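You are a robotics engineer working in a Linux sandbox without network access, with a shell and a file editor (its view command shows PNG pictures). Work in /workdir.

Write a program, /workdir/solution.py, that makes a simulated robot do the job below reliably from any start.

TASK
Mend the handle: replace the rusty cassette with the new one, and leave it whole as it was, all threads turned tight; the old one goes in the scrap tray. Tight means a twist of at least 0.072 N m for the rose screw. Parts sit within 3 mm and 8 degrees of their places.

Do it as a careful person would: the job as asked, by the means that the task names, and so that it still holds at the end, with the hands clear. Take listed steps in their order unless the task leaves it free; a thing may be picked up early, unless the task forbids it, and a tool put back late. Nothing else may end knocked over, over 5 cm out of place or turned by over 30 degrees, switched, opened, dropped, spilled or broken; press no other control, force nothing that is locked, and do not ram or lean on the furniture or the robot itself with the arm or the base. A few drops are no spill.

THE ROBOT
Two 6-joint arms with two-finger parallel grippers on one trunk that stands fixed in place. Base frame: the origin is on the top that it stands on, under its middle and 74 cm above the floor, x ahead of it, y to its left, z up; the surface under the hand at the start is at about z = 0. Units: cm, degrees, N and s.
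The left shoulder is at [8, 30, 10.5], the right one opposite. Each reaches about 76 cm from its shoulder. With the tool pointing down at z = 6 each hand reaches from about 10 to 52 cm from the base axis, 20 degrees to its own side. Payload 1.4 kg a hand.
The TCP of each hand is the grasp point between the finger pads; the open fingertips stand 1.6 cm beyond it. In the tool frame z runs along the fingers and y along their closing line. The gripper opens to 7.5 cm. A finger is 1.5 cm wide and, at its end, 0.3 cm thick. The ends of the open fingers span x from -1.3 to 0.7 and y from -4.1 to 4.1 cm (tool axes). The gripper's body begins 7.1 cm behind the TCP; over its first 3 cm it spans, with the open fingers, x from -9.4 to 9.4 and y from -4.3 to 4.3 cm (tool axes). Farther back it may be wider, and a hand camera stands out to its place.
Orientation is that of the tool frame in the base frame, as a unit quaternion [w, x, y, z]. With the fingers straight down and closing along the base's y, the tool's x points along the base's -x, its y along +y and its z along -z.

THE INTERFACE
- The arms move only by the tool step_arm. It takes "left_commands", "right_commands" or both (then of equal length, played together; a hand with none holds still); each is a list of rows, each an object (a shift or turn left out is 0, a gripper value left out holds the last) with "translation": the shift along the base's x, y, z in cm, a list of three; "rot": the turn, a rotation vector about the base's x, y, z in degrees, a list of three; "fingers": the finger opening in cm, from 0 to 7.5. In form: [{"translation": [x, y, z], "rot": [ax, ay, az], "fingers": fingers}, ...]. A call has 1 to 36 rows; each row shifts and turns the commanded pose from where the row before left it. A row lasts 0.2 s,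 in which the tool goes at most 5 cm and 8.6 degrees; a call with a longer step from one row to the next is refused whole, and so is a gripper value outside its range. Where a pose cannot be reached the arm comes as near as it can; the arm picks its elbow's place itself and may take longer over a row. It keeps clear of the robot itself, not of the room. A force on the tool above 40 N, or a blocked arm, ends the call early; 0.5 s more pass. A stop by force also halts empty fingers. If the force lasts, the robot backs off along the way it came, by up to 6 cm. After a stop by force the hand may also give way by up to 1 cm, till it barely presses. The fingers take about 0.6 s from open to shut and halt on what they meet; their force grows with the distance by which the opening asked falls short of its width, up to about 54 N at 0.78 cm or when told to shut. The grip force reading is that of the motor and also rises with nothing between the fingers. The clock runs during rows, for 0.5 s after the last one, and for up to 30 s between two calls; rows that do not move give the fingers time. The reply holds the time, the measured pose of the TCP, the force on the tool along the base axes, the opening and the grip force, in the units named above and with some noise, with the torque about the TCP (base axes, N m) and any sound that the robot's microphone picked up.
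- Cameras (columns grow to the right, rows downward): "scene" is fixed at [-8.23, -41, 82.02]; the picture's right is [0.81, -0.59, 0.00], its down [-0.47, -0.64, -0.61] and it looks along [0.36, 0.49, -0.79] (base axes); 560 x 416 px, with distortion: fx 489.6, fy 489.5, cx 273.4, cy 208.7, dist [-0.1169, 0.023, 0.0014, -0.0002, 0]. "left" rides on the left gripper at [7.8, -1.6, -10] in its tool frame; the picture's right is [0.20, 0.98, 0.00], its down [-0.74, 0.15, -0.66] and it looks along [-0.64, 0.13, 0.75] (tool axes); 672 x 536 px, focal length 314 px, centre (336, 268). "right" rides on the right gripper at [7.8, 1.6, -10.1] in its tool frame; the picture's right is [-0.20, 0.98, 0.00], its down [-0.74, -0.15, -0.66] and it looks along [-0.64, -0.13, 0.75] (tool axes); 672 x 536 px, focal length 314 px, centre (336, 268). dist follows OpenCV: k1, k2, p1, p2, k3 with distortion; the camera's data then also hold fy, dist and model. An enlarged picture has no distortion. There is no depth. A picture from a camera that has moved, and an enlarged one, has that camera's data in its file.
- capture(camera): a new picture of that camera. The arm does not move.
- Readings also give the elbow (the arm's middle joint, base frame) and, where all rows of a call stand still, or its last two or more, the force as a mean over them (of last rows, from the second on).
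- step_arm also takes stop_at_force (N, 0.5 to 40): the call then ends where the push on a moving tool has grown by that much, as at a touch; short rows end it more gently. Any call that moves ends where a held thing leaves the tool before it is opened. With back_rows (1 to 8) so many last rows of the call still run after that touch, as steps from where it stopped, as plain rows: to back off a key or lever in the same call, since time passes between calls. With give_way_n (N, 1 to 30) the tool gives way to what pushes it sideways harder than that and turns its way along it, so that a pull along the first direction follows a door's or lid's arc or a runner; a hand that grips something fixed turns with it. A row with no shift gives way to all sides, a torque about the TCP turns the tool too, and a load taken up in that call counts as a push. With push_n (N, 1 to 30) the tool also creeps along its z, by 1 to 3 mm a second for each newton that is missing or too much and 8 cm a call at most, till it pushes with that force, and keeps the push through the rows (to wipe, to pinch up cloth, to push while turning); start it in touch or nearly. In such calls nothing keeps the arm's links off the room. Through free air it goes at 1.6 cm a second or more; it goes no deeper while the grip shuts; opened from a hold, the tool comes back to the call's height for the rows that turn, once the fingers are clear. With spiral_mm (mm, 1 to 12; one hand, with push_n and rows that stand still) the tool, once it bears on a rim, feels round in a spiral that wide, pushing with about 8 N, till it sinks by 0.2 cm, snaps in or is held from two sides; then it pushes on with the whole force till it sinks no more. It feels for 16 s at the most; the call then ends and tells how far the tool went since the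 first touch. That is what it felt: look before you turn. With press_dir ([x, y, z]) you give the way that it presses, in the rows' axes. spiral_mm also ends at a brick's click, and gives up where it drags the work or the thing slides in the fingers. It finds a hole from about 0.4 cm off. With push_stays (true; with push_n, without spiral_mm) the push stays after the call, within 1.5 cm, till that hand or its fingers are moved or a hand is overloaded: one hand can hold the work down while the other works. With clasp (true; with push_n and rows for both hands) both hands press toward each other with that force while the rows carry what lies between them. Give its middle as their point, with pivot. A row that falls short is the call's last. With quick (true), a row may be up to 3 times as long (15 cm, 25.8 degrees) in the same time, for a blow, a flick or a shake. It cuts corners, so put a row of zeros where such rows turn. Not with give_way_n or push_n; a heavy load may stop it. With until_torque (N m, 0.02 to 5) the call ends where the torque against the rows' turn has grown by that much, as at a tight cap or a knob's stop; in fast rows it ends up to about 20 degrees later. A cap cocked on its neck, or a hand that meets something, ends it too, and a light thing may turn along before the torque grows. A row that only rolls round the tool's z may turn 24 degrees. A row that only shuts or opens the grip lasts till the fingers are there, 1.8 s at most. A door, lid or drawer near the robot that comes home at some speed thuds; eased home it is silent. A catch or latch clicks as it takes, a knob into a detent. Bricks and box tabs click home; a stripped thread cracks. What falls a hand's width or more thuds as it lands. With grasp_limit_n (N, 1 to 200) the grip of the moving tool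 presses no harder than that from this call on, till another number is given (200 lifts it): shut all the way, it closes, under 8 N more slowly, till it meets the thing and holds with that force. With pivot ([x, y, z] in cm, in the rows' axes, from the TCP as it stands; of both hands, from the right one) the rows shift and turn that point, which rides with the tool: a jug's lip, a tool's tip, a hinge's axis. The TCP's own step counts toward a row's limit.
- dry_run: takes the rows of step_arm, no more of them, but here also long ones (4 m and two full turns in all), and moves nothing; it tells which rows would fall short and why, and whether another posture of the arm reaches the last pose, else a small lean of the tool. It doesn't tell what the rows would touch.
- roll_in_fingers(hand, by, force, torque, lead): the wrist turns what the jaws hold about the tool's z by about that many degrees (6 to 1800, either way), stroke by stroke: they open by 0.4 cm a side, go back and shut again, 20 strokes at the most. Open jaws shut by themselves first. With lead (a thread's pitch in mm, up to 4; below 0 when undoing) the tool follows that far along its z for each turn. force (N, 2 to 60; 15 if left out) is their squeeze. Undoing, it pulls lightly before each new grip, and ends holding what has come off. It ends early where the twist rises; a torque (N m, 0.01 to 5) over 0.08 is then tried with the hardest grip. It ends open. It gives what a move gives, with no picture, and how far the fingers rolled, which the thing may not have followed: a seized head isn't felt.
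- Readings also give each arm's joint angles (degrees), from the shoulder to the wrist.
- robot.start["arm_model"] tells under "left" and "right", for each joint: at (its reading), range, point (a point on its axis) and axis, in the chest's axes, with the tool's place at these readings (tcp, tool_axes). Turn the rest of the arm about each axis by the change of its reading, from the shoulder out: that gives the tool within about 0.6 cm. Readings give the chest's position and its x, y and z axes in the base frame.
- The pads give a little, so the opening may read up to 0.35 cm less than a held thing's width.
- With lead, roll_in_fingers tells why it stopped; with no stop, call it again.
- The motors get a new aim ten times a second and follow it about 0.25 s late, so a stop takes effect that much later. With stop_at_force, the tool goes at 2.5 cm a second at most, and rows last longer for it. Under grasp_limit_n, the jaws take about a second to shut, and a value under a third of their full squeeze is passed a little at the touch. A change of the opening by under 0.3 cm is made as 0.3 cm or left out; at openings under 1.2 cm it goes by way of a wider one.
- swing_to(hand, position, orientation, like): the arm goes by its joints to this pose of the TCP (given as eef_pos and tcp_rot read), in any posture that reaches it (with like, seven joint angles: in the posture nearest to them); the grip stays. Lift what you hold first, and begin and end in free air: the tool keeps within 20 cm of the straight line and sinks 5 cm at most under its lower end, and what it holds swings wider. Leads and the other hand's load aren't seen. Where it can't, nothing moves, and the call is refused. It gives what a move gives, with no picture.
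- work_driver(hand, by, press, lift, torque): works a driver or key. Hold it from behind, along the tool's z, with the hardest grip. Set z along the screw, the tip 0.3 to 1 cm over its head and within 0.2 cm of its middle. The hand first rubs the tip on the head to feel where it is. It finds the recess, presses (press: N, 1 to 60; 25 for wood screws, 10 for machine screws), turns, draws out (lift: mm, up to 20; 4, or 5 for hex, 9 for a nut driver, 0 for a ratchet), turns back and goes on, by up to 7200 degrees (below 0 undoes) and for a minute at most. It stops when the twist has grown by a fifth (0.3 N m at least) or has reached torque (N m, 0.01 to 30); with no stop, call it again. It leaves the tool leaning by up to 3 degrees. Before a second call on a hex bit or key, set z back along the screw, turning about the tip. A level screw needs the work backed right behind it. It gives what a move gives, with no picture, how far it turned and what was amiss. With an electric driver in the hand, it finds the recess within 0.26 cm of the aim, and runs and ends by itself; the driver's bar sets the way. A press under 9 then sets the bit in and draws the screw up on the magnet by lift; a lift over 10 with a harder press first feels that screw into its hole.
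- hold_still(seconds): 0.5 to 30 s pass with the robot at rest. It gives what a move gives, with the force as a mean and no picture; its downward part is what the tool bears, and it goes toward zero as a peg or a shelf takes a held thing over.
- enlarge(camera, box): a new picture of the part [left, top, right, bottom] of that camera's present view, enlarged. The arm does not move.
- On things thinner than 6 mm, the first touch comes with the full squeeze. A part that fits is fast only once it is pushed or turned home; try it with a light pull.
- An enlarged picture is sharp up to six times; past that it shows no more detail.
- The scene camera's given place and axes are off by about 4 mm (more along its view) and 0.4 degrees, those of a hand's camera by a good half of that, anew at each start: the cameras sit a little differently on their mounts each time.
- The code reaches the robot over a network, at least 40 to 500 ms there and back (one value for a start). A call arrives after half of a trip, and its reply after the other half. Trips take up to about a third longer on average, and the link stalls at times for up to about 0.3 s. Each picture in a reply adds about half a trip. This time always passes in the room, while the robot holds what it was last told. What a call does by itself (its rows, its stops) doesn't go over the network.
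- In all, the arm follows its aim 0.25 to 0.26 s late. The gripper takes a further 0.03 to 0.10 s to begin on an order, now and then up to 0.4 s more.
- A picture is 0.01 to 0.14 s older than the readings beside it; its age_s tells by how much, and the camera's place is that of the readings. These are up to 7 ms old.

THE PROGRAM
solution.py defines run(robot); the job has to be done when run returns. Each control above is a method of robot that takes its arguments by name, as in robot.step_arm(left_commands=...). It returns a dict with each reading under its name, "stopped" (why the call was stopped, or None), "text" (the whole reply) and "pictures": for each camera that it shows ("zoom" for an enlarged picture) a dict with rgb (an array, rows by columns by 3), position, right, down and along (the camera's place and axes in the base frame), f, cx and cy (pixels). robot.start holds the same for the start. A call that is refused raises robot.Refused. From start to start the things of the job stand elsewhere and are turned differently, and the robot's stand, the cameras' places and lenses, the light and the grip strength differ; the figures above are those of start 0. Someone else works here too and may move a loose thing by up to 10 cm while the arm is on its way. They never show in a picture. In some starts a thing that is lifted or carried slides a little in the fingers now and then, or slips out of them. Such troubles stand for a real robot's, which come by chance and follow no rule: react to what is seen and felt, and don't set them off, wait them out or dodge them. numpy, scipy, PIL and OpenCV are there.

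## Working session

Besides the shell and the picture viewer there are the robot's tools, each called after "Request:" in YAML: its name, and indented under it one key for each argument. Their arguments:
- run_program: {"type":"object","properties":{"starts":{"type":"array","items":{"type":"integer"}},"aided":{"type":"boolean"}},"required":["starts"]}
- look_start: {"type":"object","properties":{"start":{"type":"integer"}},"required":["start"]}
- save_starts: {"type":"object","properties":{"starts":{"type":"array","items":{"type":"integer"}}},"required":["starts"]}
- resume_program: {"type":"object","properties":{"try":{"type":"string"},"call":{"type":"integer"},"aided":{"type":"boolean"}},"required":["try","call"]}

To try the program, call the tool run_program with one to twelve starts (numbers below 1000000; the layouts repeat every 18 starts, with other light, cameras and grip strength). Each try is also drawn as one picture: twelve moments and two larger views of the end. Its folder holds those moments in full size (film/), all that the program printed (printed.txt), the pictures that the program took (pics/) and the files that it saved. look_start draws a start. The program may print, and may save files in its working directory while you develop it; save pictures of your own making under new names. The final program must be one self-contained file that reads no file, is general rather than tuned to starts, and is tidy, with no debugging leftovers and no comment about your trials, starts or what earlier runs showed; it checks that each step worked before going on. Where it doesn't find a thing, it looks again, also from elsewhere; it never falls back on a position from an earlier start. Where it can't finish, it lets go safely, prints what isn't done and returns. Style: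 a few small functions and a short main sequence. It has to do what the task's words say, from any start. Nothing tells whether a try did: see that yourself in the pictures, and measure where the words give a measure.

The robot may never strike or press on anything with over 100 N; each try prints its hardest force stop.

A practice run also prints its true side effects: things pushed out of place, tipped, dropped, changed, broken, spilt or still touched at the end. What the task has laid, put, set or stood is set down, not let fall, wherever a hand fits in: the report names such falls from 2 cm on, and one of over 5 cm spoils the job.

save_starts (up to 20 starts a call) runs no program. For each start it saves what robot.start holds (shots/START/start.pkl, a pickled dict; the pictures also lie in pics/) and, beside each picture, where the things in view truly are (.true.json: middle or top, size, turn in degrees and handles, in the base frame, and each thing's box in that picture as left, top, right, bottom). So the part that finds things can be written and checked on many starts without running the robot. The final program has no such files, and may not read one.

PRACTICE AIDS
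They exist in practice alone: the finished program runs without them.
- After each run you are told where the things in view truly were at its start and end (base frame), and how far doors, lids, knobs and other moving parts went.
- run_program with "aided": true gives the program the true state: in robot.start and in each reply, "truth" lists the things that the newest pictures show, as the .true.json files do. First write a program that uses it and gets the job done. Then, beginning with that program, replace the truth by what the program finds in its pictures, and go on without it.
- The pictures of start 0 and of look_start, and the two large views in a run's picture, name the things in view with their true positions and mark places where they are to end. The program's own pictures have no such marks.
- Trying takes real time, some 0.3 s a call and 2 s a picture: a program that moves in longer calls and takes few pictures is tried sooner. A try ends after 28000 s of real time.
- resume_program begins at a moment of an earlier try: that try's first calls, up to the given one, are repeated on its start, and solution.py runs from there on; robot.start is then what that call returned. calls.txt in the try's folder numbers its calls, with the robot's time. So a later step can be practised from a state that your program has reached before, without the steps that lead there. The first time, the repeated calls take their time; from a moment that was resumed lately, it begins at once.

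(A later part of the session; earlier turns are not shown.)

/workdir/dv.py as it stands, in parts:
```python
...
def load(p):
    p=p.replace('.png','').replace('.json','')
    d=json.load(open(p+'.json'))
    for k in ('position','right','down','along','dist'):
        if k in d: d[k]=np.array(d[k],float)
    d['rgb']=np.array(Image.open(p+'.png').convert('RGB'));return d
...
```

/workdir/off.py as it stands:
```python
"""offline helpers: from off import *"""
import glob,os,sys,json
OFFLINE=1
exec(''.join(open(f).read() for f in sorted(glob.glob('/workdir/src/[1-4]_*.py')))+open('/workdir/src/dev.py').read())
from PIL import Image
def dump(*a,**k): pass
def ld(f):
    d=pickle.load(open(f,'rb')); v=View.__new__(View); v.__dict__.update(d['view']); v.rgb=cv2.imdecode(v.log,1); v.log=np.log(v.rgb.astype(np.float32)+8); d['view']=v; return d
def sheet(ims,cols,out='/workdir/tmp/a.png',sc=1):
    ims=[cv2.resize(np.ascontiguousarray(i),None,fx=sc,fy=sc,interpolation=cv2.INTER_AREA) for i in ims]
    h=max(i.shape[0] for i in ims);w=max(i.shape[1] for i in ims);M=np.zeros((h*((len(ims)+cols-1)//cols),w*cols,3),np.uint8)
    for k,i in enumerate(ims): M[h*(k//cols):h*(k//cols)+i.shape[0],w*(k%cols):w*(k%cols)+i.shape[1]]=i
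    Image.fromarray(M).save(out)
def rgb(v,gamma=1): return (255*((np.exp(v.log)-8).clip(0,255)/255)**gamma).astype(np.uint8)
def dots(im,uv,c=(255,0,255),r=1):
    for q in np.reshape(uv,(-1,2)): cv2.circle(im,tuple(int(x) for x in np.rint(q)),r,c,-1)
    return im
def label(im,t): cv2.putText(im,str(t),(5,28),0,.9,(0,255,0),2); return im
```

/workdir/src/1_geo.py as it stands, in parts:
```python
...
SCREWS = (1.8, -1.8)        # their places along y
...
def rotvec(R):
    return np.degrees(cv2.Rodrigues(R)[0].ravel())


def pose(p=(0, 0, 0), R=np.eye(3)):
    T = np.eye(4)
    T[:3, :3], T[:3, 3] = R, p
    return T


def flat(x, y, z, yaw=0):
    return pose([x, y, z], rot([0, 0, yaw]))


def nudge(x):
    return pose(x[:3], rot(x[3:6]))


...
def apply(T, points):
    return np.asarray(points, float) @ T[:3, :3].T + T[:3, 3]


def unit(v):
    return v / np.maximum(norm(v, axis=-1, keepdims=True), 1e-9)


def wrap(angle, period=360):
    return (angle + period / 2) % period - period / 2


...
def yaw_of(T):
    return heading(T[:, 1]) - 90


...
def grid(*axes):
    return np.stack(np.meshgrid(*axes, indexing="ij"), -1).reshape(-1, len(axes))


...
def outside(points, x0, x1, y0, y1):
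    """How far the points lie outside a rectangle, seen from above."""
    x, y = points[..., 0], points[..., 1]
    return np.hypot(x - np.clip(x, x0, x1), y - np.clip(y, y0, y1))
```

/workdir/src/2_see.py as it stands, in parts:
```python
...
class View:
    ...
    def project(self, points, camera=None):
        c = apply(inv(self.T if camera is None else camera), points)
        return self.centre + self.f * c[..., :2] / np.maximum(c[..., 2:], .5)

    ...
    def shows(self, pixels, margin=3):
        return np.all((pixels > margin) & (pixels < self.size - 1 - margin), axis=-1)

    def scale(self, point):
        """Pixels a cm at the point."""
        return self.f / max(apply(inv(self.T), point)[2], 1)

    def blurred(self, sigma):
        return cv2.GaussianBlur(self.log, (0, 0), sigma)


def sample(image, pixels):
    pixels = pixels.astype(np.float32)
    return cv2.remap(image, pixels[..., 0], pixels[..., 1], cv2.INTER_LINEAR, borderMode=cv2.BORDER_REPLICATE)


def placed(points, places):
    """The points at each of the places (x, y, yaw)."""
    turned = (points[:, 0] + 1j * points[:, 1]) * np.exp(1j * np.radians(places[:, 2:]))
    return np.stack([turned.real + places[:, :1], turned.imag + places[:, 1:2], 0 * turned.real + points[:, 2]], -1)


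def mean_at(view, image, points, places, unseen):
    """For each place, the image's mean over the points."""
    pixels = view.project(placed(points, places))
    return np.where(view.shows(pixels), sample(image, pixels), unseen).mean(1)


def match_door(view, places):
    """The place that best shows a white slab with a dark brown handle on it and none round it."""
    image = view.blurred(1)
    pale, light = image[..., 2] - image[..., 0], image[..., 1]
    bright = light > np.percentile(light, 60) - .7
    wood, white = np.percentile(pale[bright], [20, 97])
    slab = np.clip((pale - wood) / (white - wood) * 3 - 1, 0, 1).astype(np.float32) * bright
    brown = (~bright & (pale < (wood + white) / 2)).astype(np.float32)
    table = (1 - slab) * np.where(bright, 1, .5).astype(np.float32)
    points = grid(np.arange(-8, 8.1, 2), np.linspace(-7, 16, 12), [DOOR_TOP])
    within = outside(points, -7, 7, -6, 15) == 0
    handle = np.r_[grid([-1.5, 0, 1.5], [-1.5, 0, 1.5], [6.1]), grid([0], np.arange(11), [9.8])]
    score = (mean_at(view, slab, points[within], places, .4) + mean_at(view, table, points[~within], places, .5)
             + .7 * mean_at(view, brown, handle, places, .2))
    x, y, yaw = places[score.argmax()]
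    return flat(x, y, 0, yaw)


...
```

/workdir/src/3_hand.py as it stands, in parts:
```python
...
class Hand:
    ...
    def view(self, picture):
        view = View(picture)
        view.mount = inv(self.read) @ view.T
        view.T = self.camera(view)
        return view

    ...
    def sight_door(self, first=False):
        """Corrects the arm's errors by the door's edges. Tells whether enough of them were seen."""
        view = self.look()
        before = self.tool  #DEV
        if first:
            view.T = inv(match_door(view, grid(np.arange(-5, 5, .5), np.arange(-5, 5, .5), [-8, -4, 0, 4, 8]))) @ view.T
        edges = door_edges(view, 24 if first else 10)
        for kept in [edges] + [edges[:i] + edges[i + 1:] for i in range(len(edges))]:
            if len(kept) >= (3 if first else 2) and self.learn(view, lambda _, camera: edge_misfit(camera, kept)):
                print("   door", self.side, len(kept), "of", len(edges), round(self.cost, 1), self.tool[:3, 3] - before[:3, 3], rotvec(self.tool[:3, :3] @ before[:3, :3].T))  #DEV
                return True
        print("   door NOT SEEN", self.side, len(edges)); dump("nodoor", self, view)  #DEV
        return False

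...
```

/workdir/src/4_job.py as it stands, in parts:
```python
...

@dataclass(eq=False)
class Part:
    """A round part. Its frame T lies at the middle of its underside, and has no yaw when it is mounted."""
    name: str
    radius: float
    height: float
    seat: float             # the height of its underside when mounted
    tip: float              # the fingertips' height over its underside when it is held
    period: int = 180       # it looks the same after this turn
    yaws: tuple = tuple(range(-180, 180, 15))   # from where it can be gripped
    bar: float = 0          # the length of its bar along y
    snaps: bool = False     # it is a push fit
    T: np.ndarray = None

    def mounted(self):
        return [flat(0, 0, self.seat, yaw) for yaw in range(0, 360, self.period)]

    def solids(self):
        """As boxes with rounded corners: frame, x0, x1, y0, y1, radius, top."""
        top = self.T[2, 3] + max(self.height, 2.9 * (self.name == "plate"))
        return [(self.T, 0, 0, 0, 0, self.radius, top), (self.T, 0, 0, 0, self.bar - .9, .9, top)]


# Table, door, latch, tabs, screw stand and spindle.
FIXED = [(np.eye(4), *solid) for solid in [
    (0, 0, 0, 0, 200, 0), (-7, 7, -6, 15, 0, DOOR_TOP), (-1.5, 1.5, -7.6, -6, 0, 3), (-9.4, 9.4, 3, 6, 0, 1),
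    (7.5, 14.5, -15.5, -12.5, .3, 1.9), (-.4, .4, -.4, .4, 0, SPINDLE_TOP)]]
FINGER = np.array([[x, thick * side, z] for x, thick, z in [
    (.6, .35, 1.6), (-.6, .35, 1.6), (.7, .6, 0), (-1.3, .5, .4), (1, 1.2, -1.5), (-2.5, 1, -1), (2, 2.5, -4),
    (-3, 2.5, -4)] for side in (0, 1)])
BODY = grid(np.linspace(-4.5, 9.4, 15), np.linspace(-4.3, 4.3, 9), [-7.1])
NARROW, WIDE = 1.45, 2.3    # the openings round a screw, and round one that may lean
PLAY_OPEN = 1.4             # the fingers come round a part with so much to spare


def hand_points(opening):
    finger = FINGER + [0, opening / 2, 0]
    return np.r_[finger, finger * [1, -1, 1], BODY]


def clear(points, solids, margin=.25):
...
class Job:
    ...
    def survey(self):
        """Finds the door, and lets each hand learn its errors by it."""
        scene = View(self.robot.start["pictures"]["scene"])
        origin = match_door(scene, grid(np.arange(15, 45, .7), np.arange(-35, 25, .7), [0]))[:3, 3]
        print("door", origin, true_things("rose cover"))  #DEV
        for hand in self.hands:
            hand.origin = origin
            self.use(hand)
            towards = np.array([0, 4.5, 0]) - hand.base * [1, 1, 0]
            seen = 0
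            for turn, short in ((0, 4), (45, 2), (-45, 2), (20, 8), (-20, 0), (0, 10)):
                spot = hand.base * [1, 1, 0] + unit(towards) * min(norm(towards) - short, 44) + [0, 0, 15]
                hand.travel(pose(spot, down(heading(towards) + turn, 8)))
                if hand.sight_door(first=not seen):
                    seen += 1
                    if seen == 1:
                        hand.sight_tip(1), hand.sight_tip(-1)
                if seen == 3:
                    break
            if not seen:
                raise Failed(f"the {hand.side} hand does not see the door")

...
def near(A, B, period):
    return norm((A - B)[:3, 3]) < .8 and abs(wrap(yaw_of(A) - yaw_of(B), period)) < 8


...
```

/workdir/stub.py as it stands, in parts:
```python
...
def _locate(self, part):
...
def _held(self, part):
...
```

```bash
cd /workdir
cat > src/2_shape.py <<'E'
# ---------------------------------------------------------------- shapes

def ring(radius, z, y=0, count=48):
    a = np.arange(count) * 2 * np.pi / count
    return np.c_[radius * np.cos(a), y + radius * np.sin(a), z + 0 * a]


def drum(*profile):
    return np.concatenate([ring(radius, z) for radius, z in profile])


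def square(side, z):
    return apply(flat(0, 0, z, 45), ring(side / 2 ** .5, 0, count=4))


def along(loops, step=.1):
    """Points at even steps along closed lines, and the line's direction at each."""
    points, directions = [], []
    for loop in loops:
        sides = np.roll(loop, -1, 0) - loop
        ends = np.cumsum(norm(sides, axis=1))
        at = np.arange(step / 2, ends[-1], step)
        side = np.searchsorted(ends, at)
        directions.append(unit(sides[side]))
        points.append(loop[side] + sides[side] - (ends[side] - at)[:, None] * directions[-1])
    return np.concatenate(points), np.concatenate(directions)


def outline(view, T, bodies):
    """The outline of convex bodies at T as the view shows it, in their own frame."""
    pixels = [view.project(apply(T, body)).astype(np.float32) for body in bodies]
    hulls = [cv2.convexHull(each, returnPoints=False).ravel() for each in pixels]
    parts = []
    for body, hull in zip(bodies, hulls):
        points, directions = along([body[hull]])
        free = [all(cv2.pointPolygonTest(each[other], tuple(pixel), True) < 1 for each, other in zip(pixels, hulls))
                for pixel in view.project(apply(T, points))]
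        parts.append((points[free], directions[free]))
    return tuple(map(np.concatenate, zip(*parts)))


def slopes(view, sigma):
    """The colours' gradients as complex numbers, in units of the picture's grain."""
    down_, right = np.gradient(view.blurred(sigma), axis=(0, 1))
    slope = right + 1j * down_
    return slope / (3 * np.median(norm(slope[::4, ::4], axis=-1)) + .003)


def sample_complex(image, pixels):
    return sample(image.real, pixels) + 1j * sample(image.imag, pixels)


def normals(view, points, directions):
    return unit(view.project(points + .01 * directions) - view.project(points)) @ [1j, -1]


def match_lines(view, T, lines, places, blur):
    """T, shifted to that of the places at which the lines best run along edges."""
    slope = slopes(view, 1.5)
    field = (slope ** 2).sum(-1) / (norm(slope, axis=-1) ** 2 + 1)
    field = ndimage.gaussian_filter(field, blur * view.scale(T[:3, 3]))
    points, ahead = (apply(T, placed(each, places)) for each in (lines[0], lines[0] + lines[1]))
    pixels = view.project(points)
    score = (sample_complex(field, pixels) / normals(view, points, ahead - points) ** 2).real * view.shows(pixels)
    x, y, yaw = places[score.mean(1).argmax()]
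    return T @ flat(x, y, 0, yaw)


def nearest_edges(view, slope, points, directions, reach):
    """For each point of a line, the line's normal, the edge's pixel near it, and whether there is an edge."""
    normal, offsets = normals(view, points, directions), np.arange(-reach - 1, reach + 2)
    across = np.c_[normal.real, normal.imag]
    pixels = view.project(points)[:, None] + offsets[:, None] * across[:, None]
    turned = sample_complex(slope, pixels) / normal[:, None, None]
    strength, sideways = norm(turned.real, axis=-1), norm(turned.imag, axis=-1)
    peaks = ((strength >= np.roll(strength, 1, 1)) & (strength >= np.roll(strength, -1, 1)) & (strength > .7)
             & (sideways < .5 * strength) & (abs(offsets) <= reach) & view.shows(pixels))
    each, peak = np.arange(len(points)), np.argmax(peaks * np.log1p(strength) / (1 + (offsets / reach) ** 2), 1)
    before, at, after = (strength[each, peak + i] for i in (-1, 0, 1))
    shift = np.clip((before - after) / 2 / np.minimum(before - 2 * at + after, -1e-6), -1, 1)
    return across, pixels[each, peak] + shift[:, None] * across, peaks[each, peak]


def fit_edges(view, T, lines_at, doubt):
    """Fits a pose near T to the picture's edges. Gives it, and the share of its lines that were seen."""
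    slope, x = slopes(view, 1.2), np.zeros(6)
    for reach in (8, 5, 3, 2):
        points, directions = lines_at(T @ nudge(x))
        R = (T @ nudge(x))[:3, :3]
        across, edge, seen = nearest_edges(view, slope, apply(T @ nudge(x), points), directions @ R.T, reach)

        def misfit(x):
            return ((view.project(apply(T @ nudge(x), points)) - edge) * across).sum(1)[seen]

        for _ in range(2):
            weight = 1 / np.hypot(1, misfit(x) / (reach / 3)) ** 2
            x = least_squares(lambda x: np.r_[weight * misfit(x) / 2.5, x / doubt], x, method="lm", ftol=1e-3).x
    fit_edges.last = points[seen], misfit(x), across[seen], edge[seen]  #DEV
    return T @ nudge(x), np.mean(abs(misfit(x)) < 1.5) * seen.mean() if seen.any() else 0


E
cat > t.py <<'E'
from off import *
def bar(w,z0,z1,L,c):
    return np.r_[grid([-w,w],[0,L-c],[z0+c,z1-c]),grid([c-w,w-c],[0,L-c],[z0,z1]),grid([c-w,w-c],[L],[z0+c,z1-c])]
cas=([drum((2.42,0),(2.42,1))],[ring(2.42,1),square(.85,1),ring(.3,1,1.8),ring(.3,1,-1.8)])
M={'new cassette':cas,'rusty cassette':cas,'plate':([drum((2.47,0),(2.47,.8))],[ring(2.47,.8),square(.85,.8)]),
'cover':([drum((2.8,0),(2.8,2.2),(2.65,2.6))],[ring(.65,2.6)]),
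'lever':([drum((1.1,0),(1.1,.4)),drum((1,0),(1,3.8),(.85,4)),bar(.9,2.7,3.7,11,.2)],[])}
def lines(v,name):
    b,m=M[name]
    def f(T):
        o=outline(v,T,b)
        return tuple(map(np.concatenate,zip(o,along(m)))) if m else o
    return f
if __name__=='__main__':
  ims=[]
  for f in sorted(glob.glob('runs/027_start3/d*_locate.pkl')+glob.glob('runs/027_start3/d*_held.pkl')):
    d=ld(f); v=d['view']; T=d['true'] if 'locate' in f and d['true'] is not None else d['T']
    t=time.time(); F,s=fit_edges(v,T,lines(v,d['part']),np.array([.5,.5,.3,2,2,5]))
    D=inv(T)@F
    print(f[-15:-4],d['part'][:5],D[:3,3],rotvec(D[:3,:3]),round(s,2),round(time.time()-t,2))
    im=rgb(v,.6); dots(im,v.project(apply(F,lines(v,d['part'])(F)[0]))); ims.append(im)
  sheet([ims[i] for i in (0,1,4,5,7,8,13,14,20)],3,sc=.9)
E
OMP_NUM_THREADS=1 python3 t.py
```

```text
d008_locate lever [ 0.07  0.14 -0.28] [-1.33  0.03 -0.18] 0.72 0.07
3/d009_held lever [-0.   -0.26  0.46] [-0.26 -0.83  0.14] 0.78 0.05
d011_locate lever [ 0.05 -0.24  0.3 ] [-0.19  0.49  0.17] 0.53 0.05
d013_locate cover [-0.04 -0.06  0.16] [0.51 0.06 0.18] 0.84 0.03
3/d014_held cover [ 0.07 -0.04  0.09] [-0.36 -0.61 -1.04] 0.74 0.04
d016_locate cover [-0.07 -0.01  0.08] [ 0.37 -0.57  0.55] 0.57 0.04
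d022_locate plate [-0.05 -0.02  0.2 ] [-0.04  0.26 -0.18] 0.82 0.03
3/d023_held plate [ 0.01 -0.09  0.11] [-0.08  0.08 -0.29] 0.85 0.04
d025_locate plate [-0.14 -0.01  0.2 ] [-0.02  0.09  0.11] 0.84 0.04
d027_locate rusty [0.   0.1  0.16] [-0.04  0.03  0.43] 0.86 0.04
3/d028_held rusty [ 0.07 -0.03 -0.01] [1.34 1.22 1.97] 0.27 0.04
d030_locate rusty [-0.09  0.15  0.15] [ 2.58 -0.97  1.32] 0.19 0.04
d033_locate new c [-0.01 -0.02  0.05] [-0.45  0.55  0.06] 0.16 0.04
3/d034_held new c [ 0.07 -0.1   0.07] [-0.35  0.4   0.24] 0.9 0.04
d036_locate new c [-0.06  0.05  0.14] [0.07 0.13 0.31] 0.84 0.04
d038_locate plate [-0.09 -0.04  0.19] [-0.09  0.1   0.04] 0.86 0.04
3/d039_held plate [ 0.04 -0.05 -0.06] [-1.8  -1.08 -0.72] 0.48 0.04
d041_locate plate [-0.11 -0.1   0.17] [-0.14  0.22  0.03] 0.82 0.04
d047_locate cover [-0.02 -0.08  0.12] [ 0.48  0.   -0.8 ] 0.84 0.04
3/d048_held cover [ 0.02 -0.08  0.13] [-0.85 -0.14  0.38] 0.76 0.04
d050_locate cover [-0.05 -0.08  0.14] [0.58 0.13 0.  ] 0.85 0.03
d052_locate lever [-0.01 -0.11  0.09] [0.65 0.98 0.34] 0.57 0.05
3/d053_held lever [-0.01 -0.3   0.3 ] [-0.02  0.26  0.48] 0.71 0.05
d055_locate lever [ 0.07  0.06 -0.23] [-1.65 -0.24 -0.14] 0.72 0.05
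```

View /workdir/tmp/a.png

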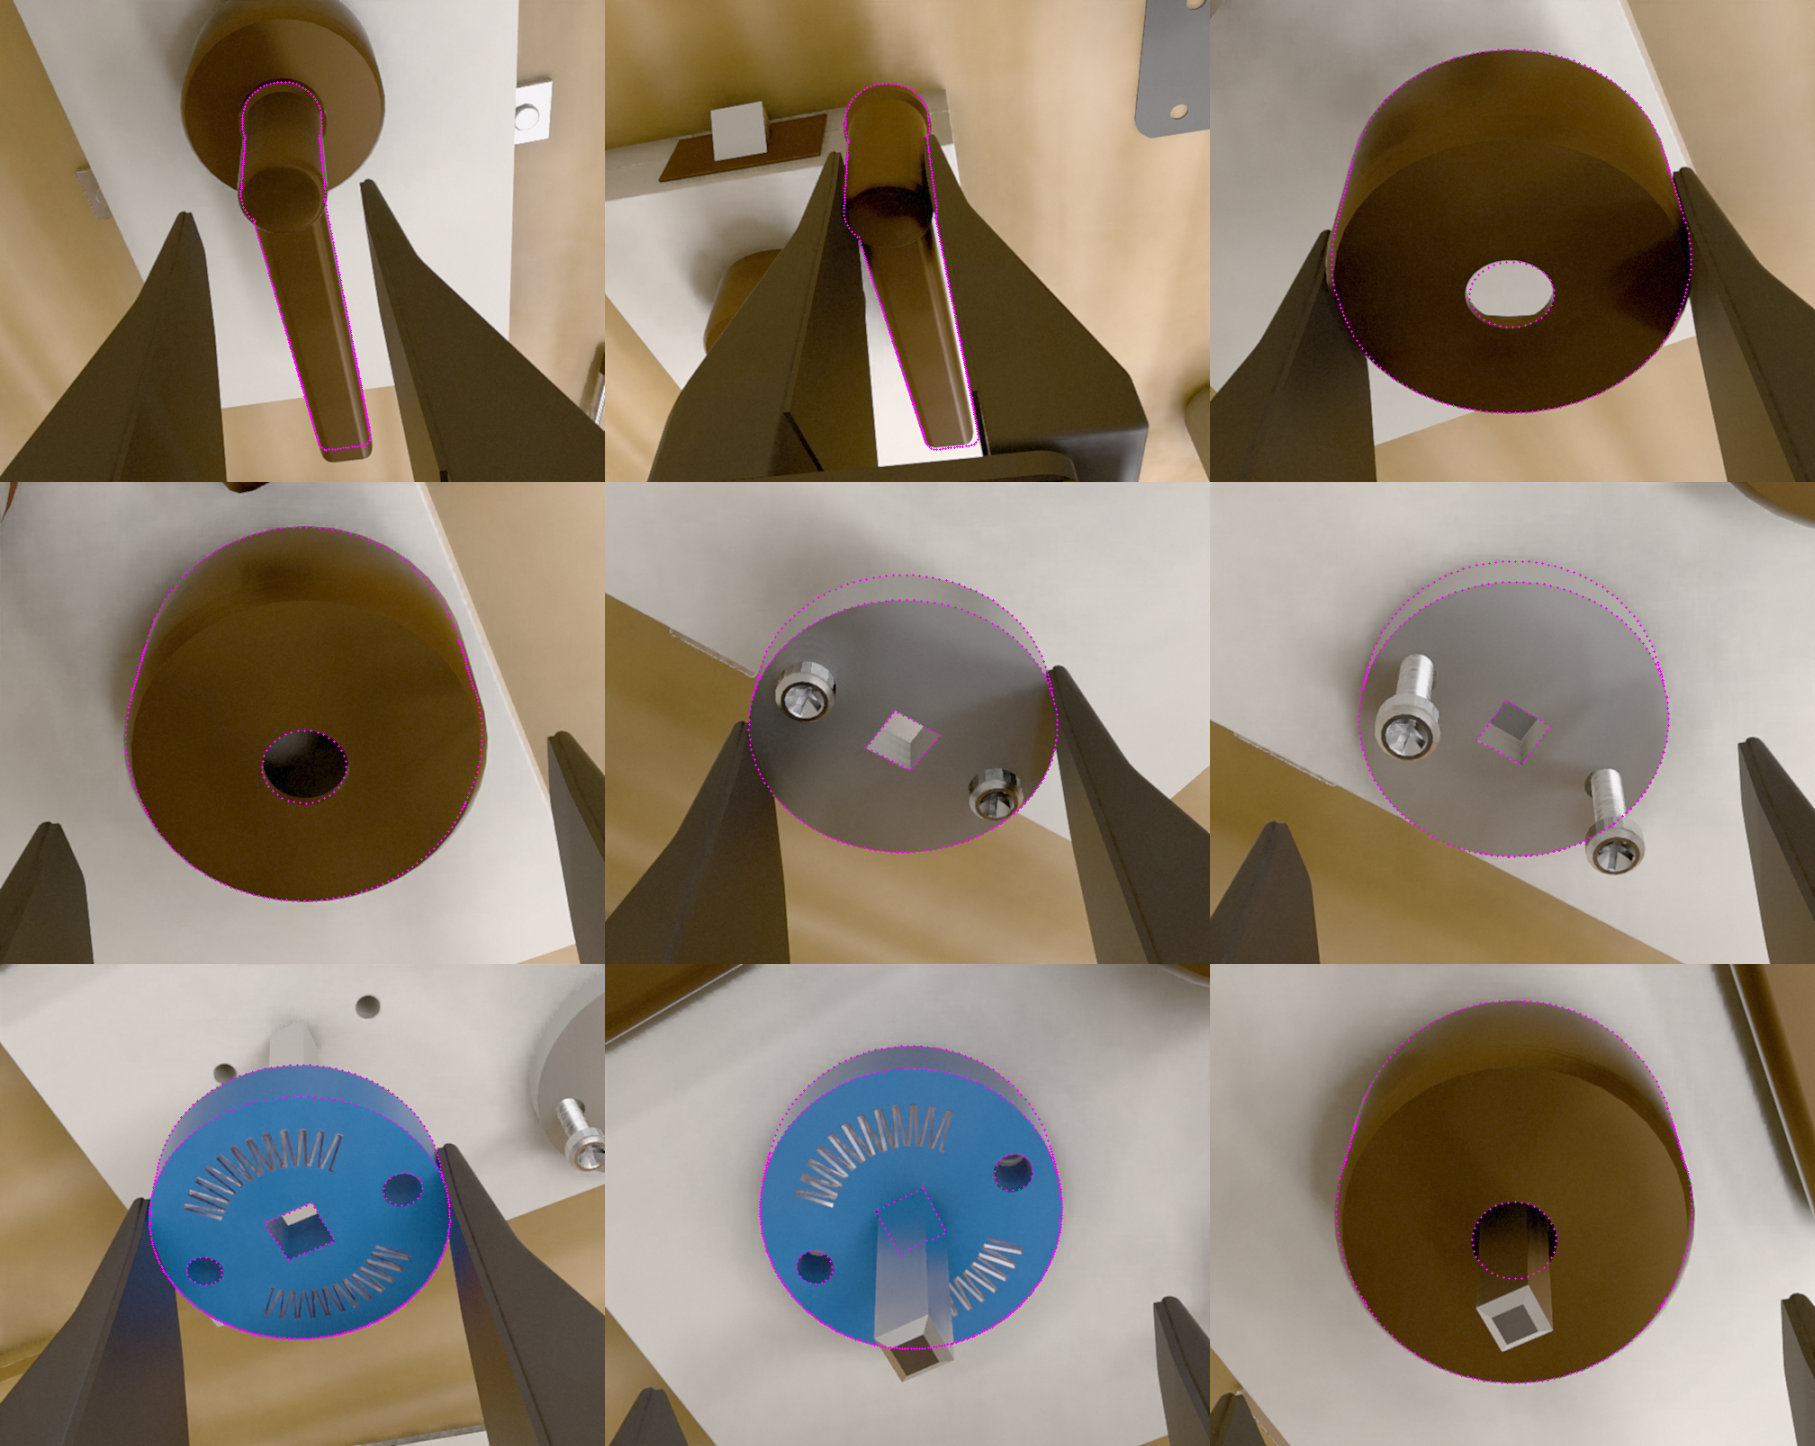

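```bash
cd /workdir; cat > cal4.py <<'E'
from off import *
import functools
def bar(w,z0,z1,L,c):
    return np.r_[grid([-w,w],[0,L-c],[z0+c,z1-c]),grid([c-w,w-c],[0,L-c],[z0,z1]),grid([c-w,w-c],[L],[z0+c,z1-c])]
MOD={'cassette':(dict(r=2.44,h=1,sq=.85,hole=.3,y=1.8),lambda r,h,sq,hole,y:([drum((r,0),(r,h))],[ring(r,h),square(sq,h),ring(hole,h,y),ring(hole,h,-y)])),
'plate':(dict(r=2.5,h=.8,sq=.85),lambda r,h,sq:([drum((r,0),(r,h))],[ring(r,h),square(sq,h)])),
'cover':(dict(r0=2.82,r=2.82,z=2.2,rt=2.68,h=2.6,hole=.68),lambda r0,r,z,rt,h,hole:([drum((r0,0),(r,z),(rt,h))],[ring(hole,h)])),
'lever':(dict(rc=1.1,zc=.4,r=1,h=4,ch=.15,w=.9,z0=2.7,z1=3.7,L=11,c=.2),lambda rc,zc,r,h,ch,w,z0,z1,L,c:([drum((rc,0),(rc,zc)),drum((r,0),(r,h-ch),(r-ch,h)),bar(w,z0,z1,L,c)],[]))}
_s=slopes
def slopes_(v,s):
    if not hasattr(v,'sl'): v.sl=_s(v,s).astype(np.complex64); v.log=None
    return v.sl
slopes=slopes_
for name in sys.argv[1:]:
    P,mk=MOD[name]; D=[]
    for f in sorted(glob.glob('runs/027_start*/d*_locate.pkl')+glob.glob('runs/027_start*/d*_held.pkl')):
        d=pickle.load(open(f,'rb'))
        if name not in d['part'] or d['true'] is None or not near(d['true'],d['T'],180): continue
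        T=d['true'] if 'locate' in f else d['T']
        if norm(T[:2,3])>10: continue
        D.append((f,T))
    D=[(ld(f)['view'],T) for f,T in D[::max(1,len(D)//24)]]
    def cost(P,show=False):
        b,m=mk(**P); S=[];O=[]
        for v,T in D:
            def L(T):
                o=outline(v,T,b)
                return tuple(map(np.concatenate,zip(o,along(m)))) if m else o
            F,s=fit_edges(v,T,L,np.array([.2,.2,.2,1,1,3])); r=fit_edges.last[1]
            S.append(np.exp(-r**2/2).sum()/len(L(F)[0])); e=v.T[:3,3]-T[:3,3]; e[2]=0; e=unit(e); o=(F-T)[:3,3]; O.append([o@e,o[2]])
        O=np.array(O)
        if show: print(name,len(D),{k:round(x,3) for k,x in P.items()},np.mean(S).round(3),np.median(O,0),O.std(0),flush=True)
        return -np.mean(S)+1.0*(np.median(O,0)**2).sum()+.3*np.mean(np.minimum(O**2,.1))
    best=cost(P,True)
    for st in (.06,.03,.015):
        for k in P:
            for sg in (1,-1):
                ok=False
                while True:
                    Q=dict(P); Q[k]+=sg*st*(3 if k in('z','zc','L','z0') else 1); c=cost(Q)
                    if c<best: best,P,ok=c,Q,True
                    else: break
                if ok: break
        cost(P,True)
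E
(OMP_NUM_THREADS=1 python3 cal4.py lever > tmp/l.txt 2>&1 &) ; OMP_NUM_THREADS=1 python3 cal4.py cassette plate cover; cat tmp/l.txt
```

```text
cassette 25 {'r': 2.44, 'h': 1, 'sq': 0.85, 'hole': 0.3, 'y': 1.8} 0.778 [-0.    0.03] [0.06 0.07]
cassette 25 {'r': 2.44, 'h': 1, 'sq': 0.85, 'hole': 0.3, 'y': 1.8} 0.778 [-0.    0.03] [0.06 0.07]
cassette 25 {'r': 2.44, 'h': 1, 'sq': 0.85, 'hole': 0.3, 'y': 1.8} 0.778 [-0.    0.03] [0.06 0.07]
cassette 25 {'r': 2.44, 'h': 1, 'sq': 0.865, 'hole': 0.3, 'y': 1.8} 0.781 [-0.    0.03] [0.06 0.07]
plate 24 {'r': 2.5, 'h': 0.8, 'sq': 0.85} 0.78 [0.01 0.02] [0.06 0.04]
plate 24 {'r': 2.5, 'h': 0.8, 'sq': 0.85} 0.78 [0.01 0.02] [0.06 0.04]
plate 24 {'r': 2.5, 'h': 0.8, 'sq': 0.88} 0.783 [0.01 0.02] [0.06 0.04]
plate 24 {'r': 2.5, 'h': 0.815, 'sq': 0.865} 0.789 [0. 0.] [0.06 0.04]
cover 24 {'r0': 2.82, 'r': 2.82, 'z': 2.2, 'rt': 2.68, 'h': 2.6, 'hole': 0.68} 0.704 [0.02 0.03] [0.04 0.05]
cover 24 {'r0': 2.82, 'r': 2.82, 'z': 2.2, 'rt': 2.68, 'h': 2.6, 'hole': 0.68} 0.704 [0.02 0.03] [0.04 0.05]
cover 24 {'r0': 2.82, 'r': 2.85, 'z': 2.2, 'rt': 2.71, 'h': 2.6, 'hole': 0.68} 0.746 [ 0.   -0.04] [0.04 0.04]
cover 24 {'r0': 2.835, 'r': 2.865, 'z': 2.245, 'rt': 2.71, 'h': 2.585, 'hole': 0.68} 0.76 [-0.02 -0.05] [0.04 0.05]
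lever 25 {'rc': 1.1, 'zc': 0.4, 'r': 1, 'h': 4, 'ch': 0.15, 'w': 0.9, 'z0': 2.7, 'z1': 3.7, 'L': 11, 'c': 0.2} 0.551 [ 0.04 -0.05] [0.09 0.18]
lever 25 {'rc': 1.22, 'zc': 0.04, 'r': 1, 'h': 4.12, 'ch': 0.15, 'w': 0.84, 'z0': 2.7, 'z1': 3.82, 'L': 11, 'c': 0.2} 0.781 [-0.05 -0.01] [0.04 0.08]
lever 25 {'rc': 1.19, 'zc': 0.31, 'r': 1, 'h': 4.03, 'ch': 0.15, 'w': 0.84, 'z0': 2.88, 'z1': 3.82, 'L': 11, 'c': 0.2} 0.803 [0.01 0.05] [0.05 0.08]
```

```bash
cd /workdir; cat > t.py <<'E'
from off import *
from collections import defaultdict
S=defaultdict(list)
H={'lever':3.8,'cover':2.6,'plate':.8,'rusty cassette':1,'new cassette':1}
def feat(v,uv):
    im=v.blurred(.8); c=np.median(sample(im,uv[None])[0],0); lvl=np.percentile(im[...,1],60)
    return [c[0]-c[1],c[2]-c[1],c[1]-lvl,c[1]]
for f in sorted(glob.glob('runs/027_start*/d*_wide.pkl')+glob.glob('runs/027_start*/d005_scene.pkl')):
    d=ld(f); v=d['view']; sc='scene' in f
    if sc: v.T=pose(-d['origin'])@v.T
    for t in d['truth'] or []:
        if 'centre' not in t: continue
        n={'door lever':'lever','rose cover':'cover','rose plate':'plate'}.get(t['name'],t['name'])
        c=np.r_[t['centre'][:2],t['foot_top_z'][1]]-d['origin']*[1,1,0]
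        if n=='lever': P=c+grid([0],np.linspace(-4,4,9),[-.2])
        elif n=='scrap tray': P=c+ring(3.5,-1.8)
        elif n in H: P=c+ring(1.6,0)
        else: continue
        if not sc and n!=d['part'] and n!='scrap tray': continue
        uv=v.project(P)
        if v.shows(uv).all(): S[n+(' scene' if sc else '')].append(feat(v,uv))
    for n,P in (('slab',grid([-6,6],[-5,0,14],[3.5])),('table',grid([-10,10],[-5,0,10],[0]))):
        uv=v.project(P); uv=uv[v.shows(uv)]
        if len(uv)>3: S[n+(' scene' if sc else '')].append(feat(v,uv))
for n in sorted(S): print(f'{n:22s}{len(S[n]):4d}',*np.percentile(S[n],[3,50,97],axis=0).T)
E
OMP_NUM_THREADS=1 python3 t.py
```

```text
cover                   34 [0.15 0.47 0.52] [-1.17 -0.99 -0.17] [-1.95 -1.67 -1.1 ] [3.02 3.32 4.02]
cover scene             12 [-0.02  0.45  0.52] [-1.13 -0.89  0.02] [-1.84 -1.63 -1.01] [3.02 3.44 4.07]
lever                   33 [0.04 0.42 0.53] [-1.17 -1.04 -0.04] [-1.65 -1.35  0.2 ] [3.32 3.66 5.32]
lever scene             12 [-0.01  0.37  0.48] [-1.17 -0.71  0.04] [-1.68 -1.45 -0.56] [3.39 3.65 4.37]
new cassette            17 [-0.97 -0.43  0.16] [-0.17  0.3   0.52] [-0.56 -0.37 -0.03] [4.27 4.54 4.76]
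new cassette scene      12 [-0.68 -0.46  0.01] [-0.07  0.37  0.46] [-1.27 -0.66 -0.39] [3.84 4.42 4.69]
plate                   32 [-0.02  0.06  0.17] [-0.25 -0.06  0.02] [-0.52 -0.34 -0.08] [4.23 4.6  4.84]
rusty cassette          20 [0.3  0.63 1.32] [-1.02 -0.78 -0.18] [-1.46 -0.79 -0.38] [3.44 4.11 4.55]
scrap tray             109 [0.16 0.43 1.46] [-0.91 -0.56 -0.16] [-1.8  -1.43 -1.13] [3.05 3.56 3.82]
scrap tray scene        12 [0.02 1.36 1.44] [-0.72 -0.28 -0.02] [-1.41 -1.27 -0.11] [3.34 3.76 5.04]
slab                   116 [0.01 0.16 0.41] [-0.69 -0.2  -0.03] [-1.36 -0.36  0.42] [3.54 4.56 5.33]
slab scene              12 [-0.03  0.05  0.1 ] [-0.14 -0.08  0.03] [-1.01  0.08  0.32] [4.08 5.15 5.45]
table                   89 [0.16 0.24 0.32] [-0.72 -0.45 -0.08] [-0.89 -0.3   0.04] [4.21 4.68 5.01]
table scene             12 [0.12 0.2  0.25] [-0.42 -0.32 -0.15] [-0.37 -0.18 -0.05] [4.57 4.88 5.05]
```

```bash
cd /workdir; python3 - <<'E'
s=open('src/2_shape.py').read()
s=s.replace('''def along(loops''','''def bar(half, bottom, top, length, bevel):
    return np.r_[grid([-half, half], [0, length - bevel], [bottom + bevel, top - bevel]),
                 grid([bevel - half, half - bevel], [0, length - bevel], [bottom, top]),
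                 grid([bevel - half, half - bevel], [length], [bottom + bevel, top - bevel])]


def along(loops''')
s=s.replace('''def match_lines(view, T, lines, places, blur):
    """T, shifted to that of the places at which the lines best run along edges."""
    slope = slopes(view, 1.5)
    field = (slope ** 2).sum(-1) / (norm(slope, axis=-1) ** 2 + 1)
    field = ndimage.gaussian_filter(field, blur * view.scale(T[:3, 3]))
    points, ahead = (apply(T, placed(each, places)) for each in (lines[0], lines[0] + lines[1]))
    pixels = view.project(points)
    score = (sample_complex(field, pixels) / normals(view, points, ahead - points) ** 2).real * view.shows(pixels)
    x, y, yaw = places[score.mean(1).argmax()]
    return T @ flat(x, y, 0, yaw)
''','''def on_edges(view, T, lines, places, blur):
    """For each of the places in the frame T, how well the lines run along edges there, up to 1."""
    slope = slopes(view, 1.5)
    field = ndimage.gaussian_filter((slope ** 2).sum(-1) / (norm(slope, axis=-1) ** 2 + 1), blur)
    points, ahead = (apply(T, placed(each, places)) for each in (lines[0], lines[0] + lines[1]))
    pixels = view.project(points)
    score = (sample_complex(field, pixels) / normals(view, points, ahead - points) ** 2).real
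    return (score * view.shows(pixels)).mean(1)


def match_lines(view, T, lines, places, blur):
    return T @ flat(*places[on_edges(view, T, lines, places, blur * view.scale(T[:3, 3])).argmax()])
''')
s+='''@dataclass(eq=False)
class Part:
    """A thing whose frame T lies at the middle of its underside, and has no yaw when it is mounted."""
    name: str
    colour: tuple           # logarithms of red and blue over green, and of green over the picture's
    radius: float
    height: float
    seat: float = 0         # the height of its underside when mounted
    tip: float = 0          # the fingertips' height over its underside when it is held
    box: tuple = (0, 0, 0, 0)   # seen from above, it reaches its radius beyond this rectangle
    bodies: tuple = ()      # convex clouds of points
    marks: tuple = ()       # closed lines on its top
    period: int = 180       # it is the same after this turn
    turns: tuple = (0,)     # the yaws at which it is sought
    yaws: tuple = tuple(range(-180, 180, 15))   # from where it can be gripped
    snaps: bool = False     # it is a push fit
    T: np.ndarray = None

    def mounted(self):
        return [flat(0, 0, self.seat, yaw) for yaw in range(0, 360, self.period)]

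    def solid(self):
        top = self.T[2, 3] + max(self.height, 2.9 * (self.name == "plate"))
        return (self.T, *self.box, self.radius, top)

    def band(self, low, high, step):
        """Points at its top's height that lie between low and high beyond its outline."""
        x0, x1, y0, y1 = np.add(self.box, np.array([-1, 1, -1, 1]) * (self.radius + high))
        points = grid(*(np.linspace(a, b, int((b - a) / step) + 2) for a, b in ((x0, x1), (y0, y1))), [self.height])
        beyond = outside(points, *self.box) - self.radius
        return points[(beyond >= low) & (beyond <= high + .01)]

    def lines(self, view, T):
        lines = [outline(view, T, self.bodies)] + [along([mark]) for mark in self.marks]
        return tuple(map(np.concatenate, zip(*lines)))

    def measure(self, view, T, reach):
        """Its pose by its edges, at most reach from T, or None."""
        shifts = np.linspace(-reach, reach, 2 * int(reach / .12) + 1)
        lines = [each[::3] for each in self.lines(view, T)]
        T = match_lines(view, T, lines, grid(shifts, shifts, [0], range(-12, 13, 2) if any(self.box) else [0]), .08)
        if len(self.marks) > 1:
            shifts, turn = np.linspace(-.2, .2, 5), 22.5 * len(self.marks)
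            T = match_lines(view, T, along(self.marks[1:]), grid(shifts, shifts, [0], np.arange(-turn, turn, 3)), .04)
        T, share = fit_edges(view, T, lambda T: self.lines(view, T), np.array([.5, .5, .4, 4, 4, 6]))
        self.share = share  #DEV
        return T if share > .4 else None

    def likely(self, view, places):
        """The three of the places at which the picture looks most like the part, if it does at all."""
        image = view.blurred(.8)
        colours = np.dstack([image[..., [0, 2]] - image[..., 1:2], image[..., 1] - np.percentile(image[..., 1], 60)])
        alike = np.exp(-norm((colours - self.colour) / [.4, .4, .7], axis=-1) ** 2).astype(np.float32)
        places = places[view.shows(view.project(places[:, :3]))]
        if not len(places):
            return
        step = 1.6 if self.radius > 2.9 or self.box[0] else .9
        score = (mean_at(view, alike, self.band(-9, -.3, step), places, .1)
                 - mean_at(view, alike, self.band(.8, 1.9, step), places, .1))
        if not any(self.box):
            rim = along([ring(self.radius, self.height)], .4)
            score += 2 * on_edges(view, np.eye(4), rim, places, 2)
        for _ in range(3):
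            if score.max() > .25:
                best = places[score.argmax()]
                self.score = score.max()  #DEV
                yield flat(*best)
                score[norm(places[:, :2] - best[:2], axis=1) < 2] = 0


def handle_parts():
    brown, sideways = (.45, -.95, -1.5), (-105, -90, -75, 75, 90, 105)
    cassette = dict(radius=2.44, height=1, seat=3.5, tip=.25, bodies=(drum((2.44, 0), (2.44, 1)),),
                    marks=(ring(2.44, 1), square(.86, 1), *(ring(.3, 1, y) for y in SCREWS)))
    return [
        Part("lever", brown, 1, 4, 6.1, 2, (0, 0, 0, 10), period=360, turns=range(0, 360, 10), yaws=(-90, 90), snaps=True,
             bodies=(drum((1.2, 0), (1.2, .3)), drum((1, 0), (1, 3.88), (.85, 4.03)), bar(.85, 2.85, 3.82, 11, .2))),
        Part("cover", brown, 2.84, 2.6, 3.5, .9, period=360, yaws=sideways, snaps=True,
             bodies=(drum((2.83, 0), (2.85, 2.25), (2.7, 2.6)),), marks=(ring(.68, 2.6),)),
        Part("plate", (.05, -.06, -.35), 2.5, .8, 4.5, .3,
             bodies=(drum((2.5, 0), (2.5, .8)),), marks=(ring(2.5, .8), square(.86, .8))),
        Part("rusty cassette", (.7, -.8, -.8), **cassette),
        Part("new cassette", (-.65, .4, -.5), **cassette),
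        Part("tray", (1.35, -.3, -1.3), 1, 1.4, box=(-5, 5, -4, 4), turns=range(0, 180, 10))]


'''
open('src/2_shape.py','w').write(s)

s=open('src/2_see.py').read()
s=s.replace('''def sample(image, pixels):
    pixels = pixels.astype(np.float32)
    return cv2.remap(image, pixels[..., 0], pixels[..., 1], cv2.INTER_LINEAR, borderMode=cv2.BORDER_REPLICATE)
''','''def sample(image, pixels):
    return np.concatenate([cv2.remap(image, rows, None, cv2.INTER_LINEAR, borderMode=cv2.BORDER_REPLICATE)
                           for rows in np.array_split(pixels.astype(np.float32), len(pixels) // 30000 + 1)])
''')
s=s.replace('''    """The points at each of the places (x, y, yaw)."""
    turned = (points[:, 0] + 1j * points[:, 1]) * np.exp(1j * np.radians(places[:, 2:]))
    return np.stack([turned.real + places[:, :1], turned.imag + places[:, 1:2], 0 * turned.real + points[:, 2]], -1)''','''    """The points at each of the places (x, y, z, yaw)."""
    turned = (points[:, 0] + 1j * points[:, 1]) * np.exp(1j * np.radians(places[:, 3:]))
    return np.stack([turned.real, turned.imag, 0 * turned.real + points[:, 2]], -1) + places[:, None, :3]''')
s=s.replace('''    x, y, yaw = places[score.argmax()]
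    return flat(x, y, 0, yaw)''','''    return flat(*places[score.argmax()])''')
open('src/2_see.py','w').write(s)
s=open('src/3_hand.py').read()
s=s.replace("grid(np.arange(-5, 5, .5), np.arange(-5, 5, .5), [-8, -4, 0, 4, 8])","grid(*[np.arange(-5, 5, .5)] * 2, [0], [-8, -4, 0, 4, 8])")
open('src/3_hand.py','w').write(s)
s=open('src/4_job.py').read()
a=s.index('@dataclass'); b=s.index('# Table, door')
s=s[:a]+s[b:]
s=s.replace("np.arange(-35, 25, .7), [0]))","np.arange(-35, 25, .7), [0], [0]))")
open('src/4_job.py','w').write(s)
E
cat > t.py <<'E'
from off import *
from collections import defaultdict
P={p.name:p for p in handle_parts()}; S=defaultdict(list); rng=np.random.default_rng(0)
for f in sorted(glob.glob('runs/027_start*/d*_locate.pkl')+glob.glob('runs/027_start*/d*_held.pkl')):
    d=ld(f); v=d['view']; p=P[d['part']]; held='held' in f
    T=d['T'] if held or d['true'] is None else d['true']
    if not held and d['true'] is not None: T=T@flat(0,0,0,180*round(wrap(yaw_of(d['T'])-yaw_of(T))/180))
    T0=T@flat(*rng.uniform(-.6,.6,2),0,rng.uniform(-1,1)*{'lever':8,'cover':0,'plate':30}.get(p.name,70))
    t=time.time(); F=p.measure(v,T0,1); t=time.time()-t
    if F is None: print(f[9:],p.name,'NONE',round(p.share,2)); continue
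    D=np.r_[(F-T)[:3,3],rotvec(F[:3,:3]@T[:3,:3].T)]; far=norm(T[:2,3])>13
    if (abs(D)>np.array([.25,.25,.25,2.5,2.5,3])*(1+1.5*far)).any(): print(f[9:],p.name,D,round(p.share,2))
    S[p.name,held,far].append(np.r_[D,p.share,t])
for k in sorted(S): a=np.array(S[k]); print(k,len(a),np.median(a,0),1.48*np.median(abs(a-np.median(a,0)),0)[:6],a[:,6].min().round(2))
E
OMP_NUM_THREADS=1 python3 t.py
```

```text
start1/d011_locate.pkl lever [-0.07  0.26 -0.35  1.    0.21  0.01] 0.92
start10/d022_locate.pkl plate [ 0.2   0.11 -0.28 -3.48  0.73 17.36] 0.5
start10/d038_locate.pkl plate NONE 0.28
start12/d008_locate.pkl lever [ 0.07  0.26 -0.23  0.33  0.63  0.24] 0.92
start12/d022_locate.pkl plate NONE 0.39
start12/d038_locate.pkl plate [-0.14 -0.04  0.18 -0.28  1.54  7.64] 0.54
start12/d041_locate.pkl plate NONE 0.38
start13/d022_locate.pkl plate NONE 0.39
start13/d025_locate.pkl plate [ 0.06 -0.01  0.02 -0.04  0.13  7.03] 0.74
start13/d043_locate.pkl plate [-0.07 -0.04  0.19 -0.07  1.15  7.44] 0.56
start13/d046_locate.pkl plate [ 0.03  0.03 -0.04 -0.2  -0.01 20.69] 0.69
start13/d057_locate.pkl lever [-0.03  0.07 -0.27  0.99  0.1  -0.04] 0.94
start16/d034_locate.pkl new cassette NONE 0
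start2/d022_locate.pkl plate NONE 0.4
start2/d025_locate.pkl plate [-0.08  0.07  0.06  0.29  0.36  6.58] 0.75
start2/d038_locate.pkl plate NONE 0.37
start2/d041_locate.pkl plate [ 0.14  0.12 -0.17 -1.74 -0.3  20.79] 0.44
start2/d047_locate.pkl cover NONE 0.26
start3/d022_locate.pkl plate NONE 0.37
start4/d008_locate.pkl lever [ 0.09  0.27 -0.19  0.02  0.21  0.08] 0.93
start4/d009_held.pkl lever [ 0.05 -0.08 -0.31 -1.44  0.45  0.97] 0.77
start4/d011_locate.pkl lever [-0.07  0.18 -0.44  0.9   0.53 -0.4 ] 0.9
start4/d022_locate.pkl plate [ 0.05 -0.04  0.01 -0.16  0.89 -7.07] 0.84
start4/d025_locate.pkl plate NONE 0.27
start4/d040_locate.pkl plate NONE 0.11
start4/d051_locate.pkl lever [ 0.    0.12 -0.39  0.67  0.55 -0.33] 0.93
start4/d052_held.pkl lever [ 0.12  0.19 -0.37  0.89  0.15  0.29] 0.78
start7/d048_locate.pkl cover NONE 0.36
('cover', False, np.False_) 32 [ 0.01  0.01 -0.05 -0.38  0.55  0.05  0.87  0.1 ] [0.03 0.03 0.03 0.22 0.16 0.93] 0.51
('cover', True, np.False_) 16 [ 0.05  0.   -0.02 -0.37  0.34 -0.    0.87  0.1 ] [0.05 0.05 0.04 0.33 0.36 0.38] 0.8
('lever', False, np.False_) 33 [ 0.03  0.08 -0.09  0.16  0.21  0.11  0.93  0.19] [0.03 0.09 0.12 0.29 0.21 0.12] 0.88
('lever', True, np.False_) 16 [ 0.09  0.05 -0.12  0.78 -0.07  0.3   0.78  0.21] [0.05 0.11 0.08 0.22 0.54 0.52] 0.56
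('new cassette', False, np.False_) 9 [-0.   -0.03  0.01  0.08  0.29  0.23  0.86  0.16] [0.03 0.07 0.05 0.06 0.16 0.27] 0.74
('new cassette', False, np.True_) 7 [-0.03 -0.05  0.1  -0.02  0.46 -0.06  0.98  0.16] [0.07 0.04 0.1  0.22 0.07 0.38] 0.97
('new cassette', True, np.False_) 8 [ 0.03 -0.01  0.01 -0.11  0.09  0.2   0.86  0.16] [0.08 0.07 0.16 0.53 0.28 0.58] 0.8
('plate', False, np.False_) 23 [-0.02  0.01  0.03 -0.03  0.13  0.25  0.84  0.14] [0.09 0.05 0.04 0.21 0.21 0.75] 0.44
('plate', True, np.False_) 16 [ 0.02 -0.01 -0.01 -0.13  0.09 -0.09  0.84  0.14] [0.09 0.05 0.04 0.19 0.25 0.46] 0.78
('rusty cassette', False, np.False_) 11 [ 0.03  0.02  0.04  0.12 -0.04  0.11  0.89  0.16] [0.02 0.02 0.04 0.24 0.04 0.14] 0.87
('rusty cassette', False, np.True_) 9 [-0.1   0.05 -0.02  0.65  0.2   0.07  0.98  0.16] [0.25 0.1  0.18 0.16 0.21 0.43] 0.98
('rusty cassette', True, np.False_) 2 [ 0.01 -0.09  0.06  0.25  0.2   0.31  0.87  0.17] [0.1  0.01 0.08 0.05 0.58 0.19] 0.84
('rusty cassette', True, np.True_) 8 [-0.02  0.03  0.13  0.07  0.26  0.02  0.86  0.16] [0.09 0.05 0.08 0.25 0.19 0.44] 0.8
```

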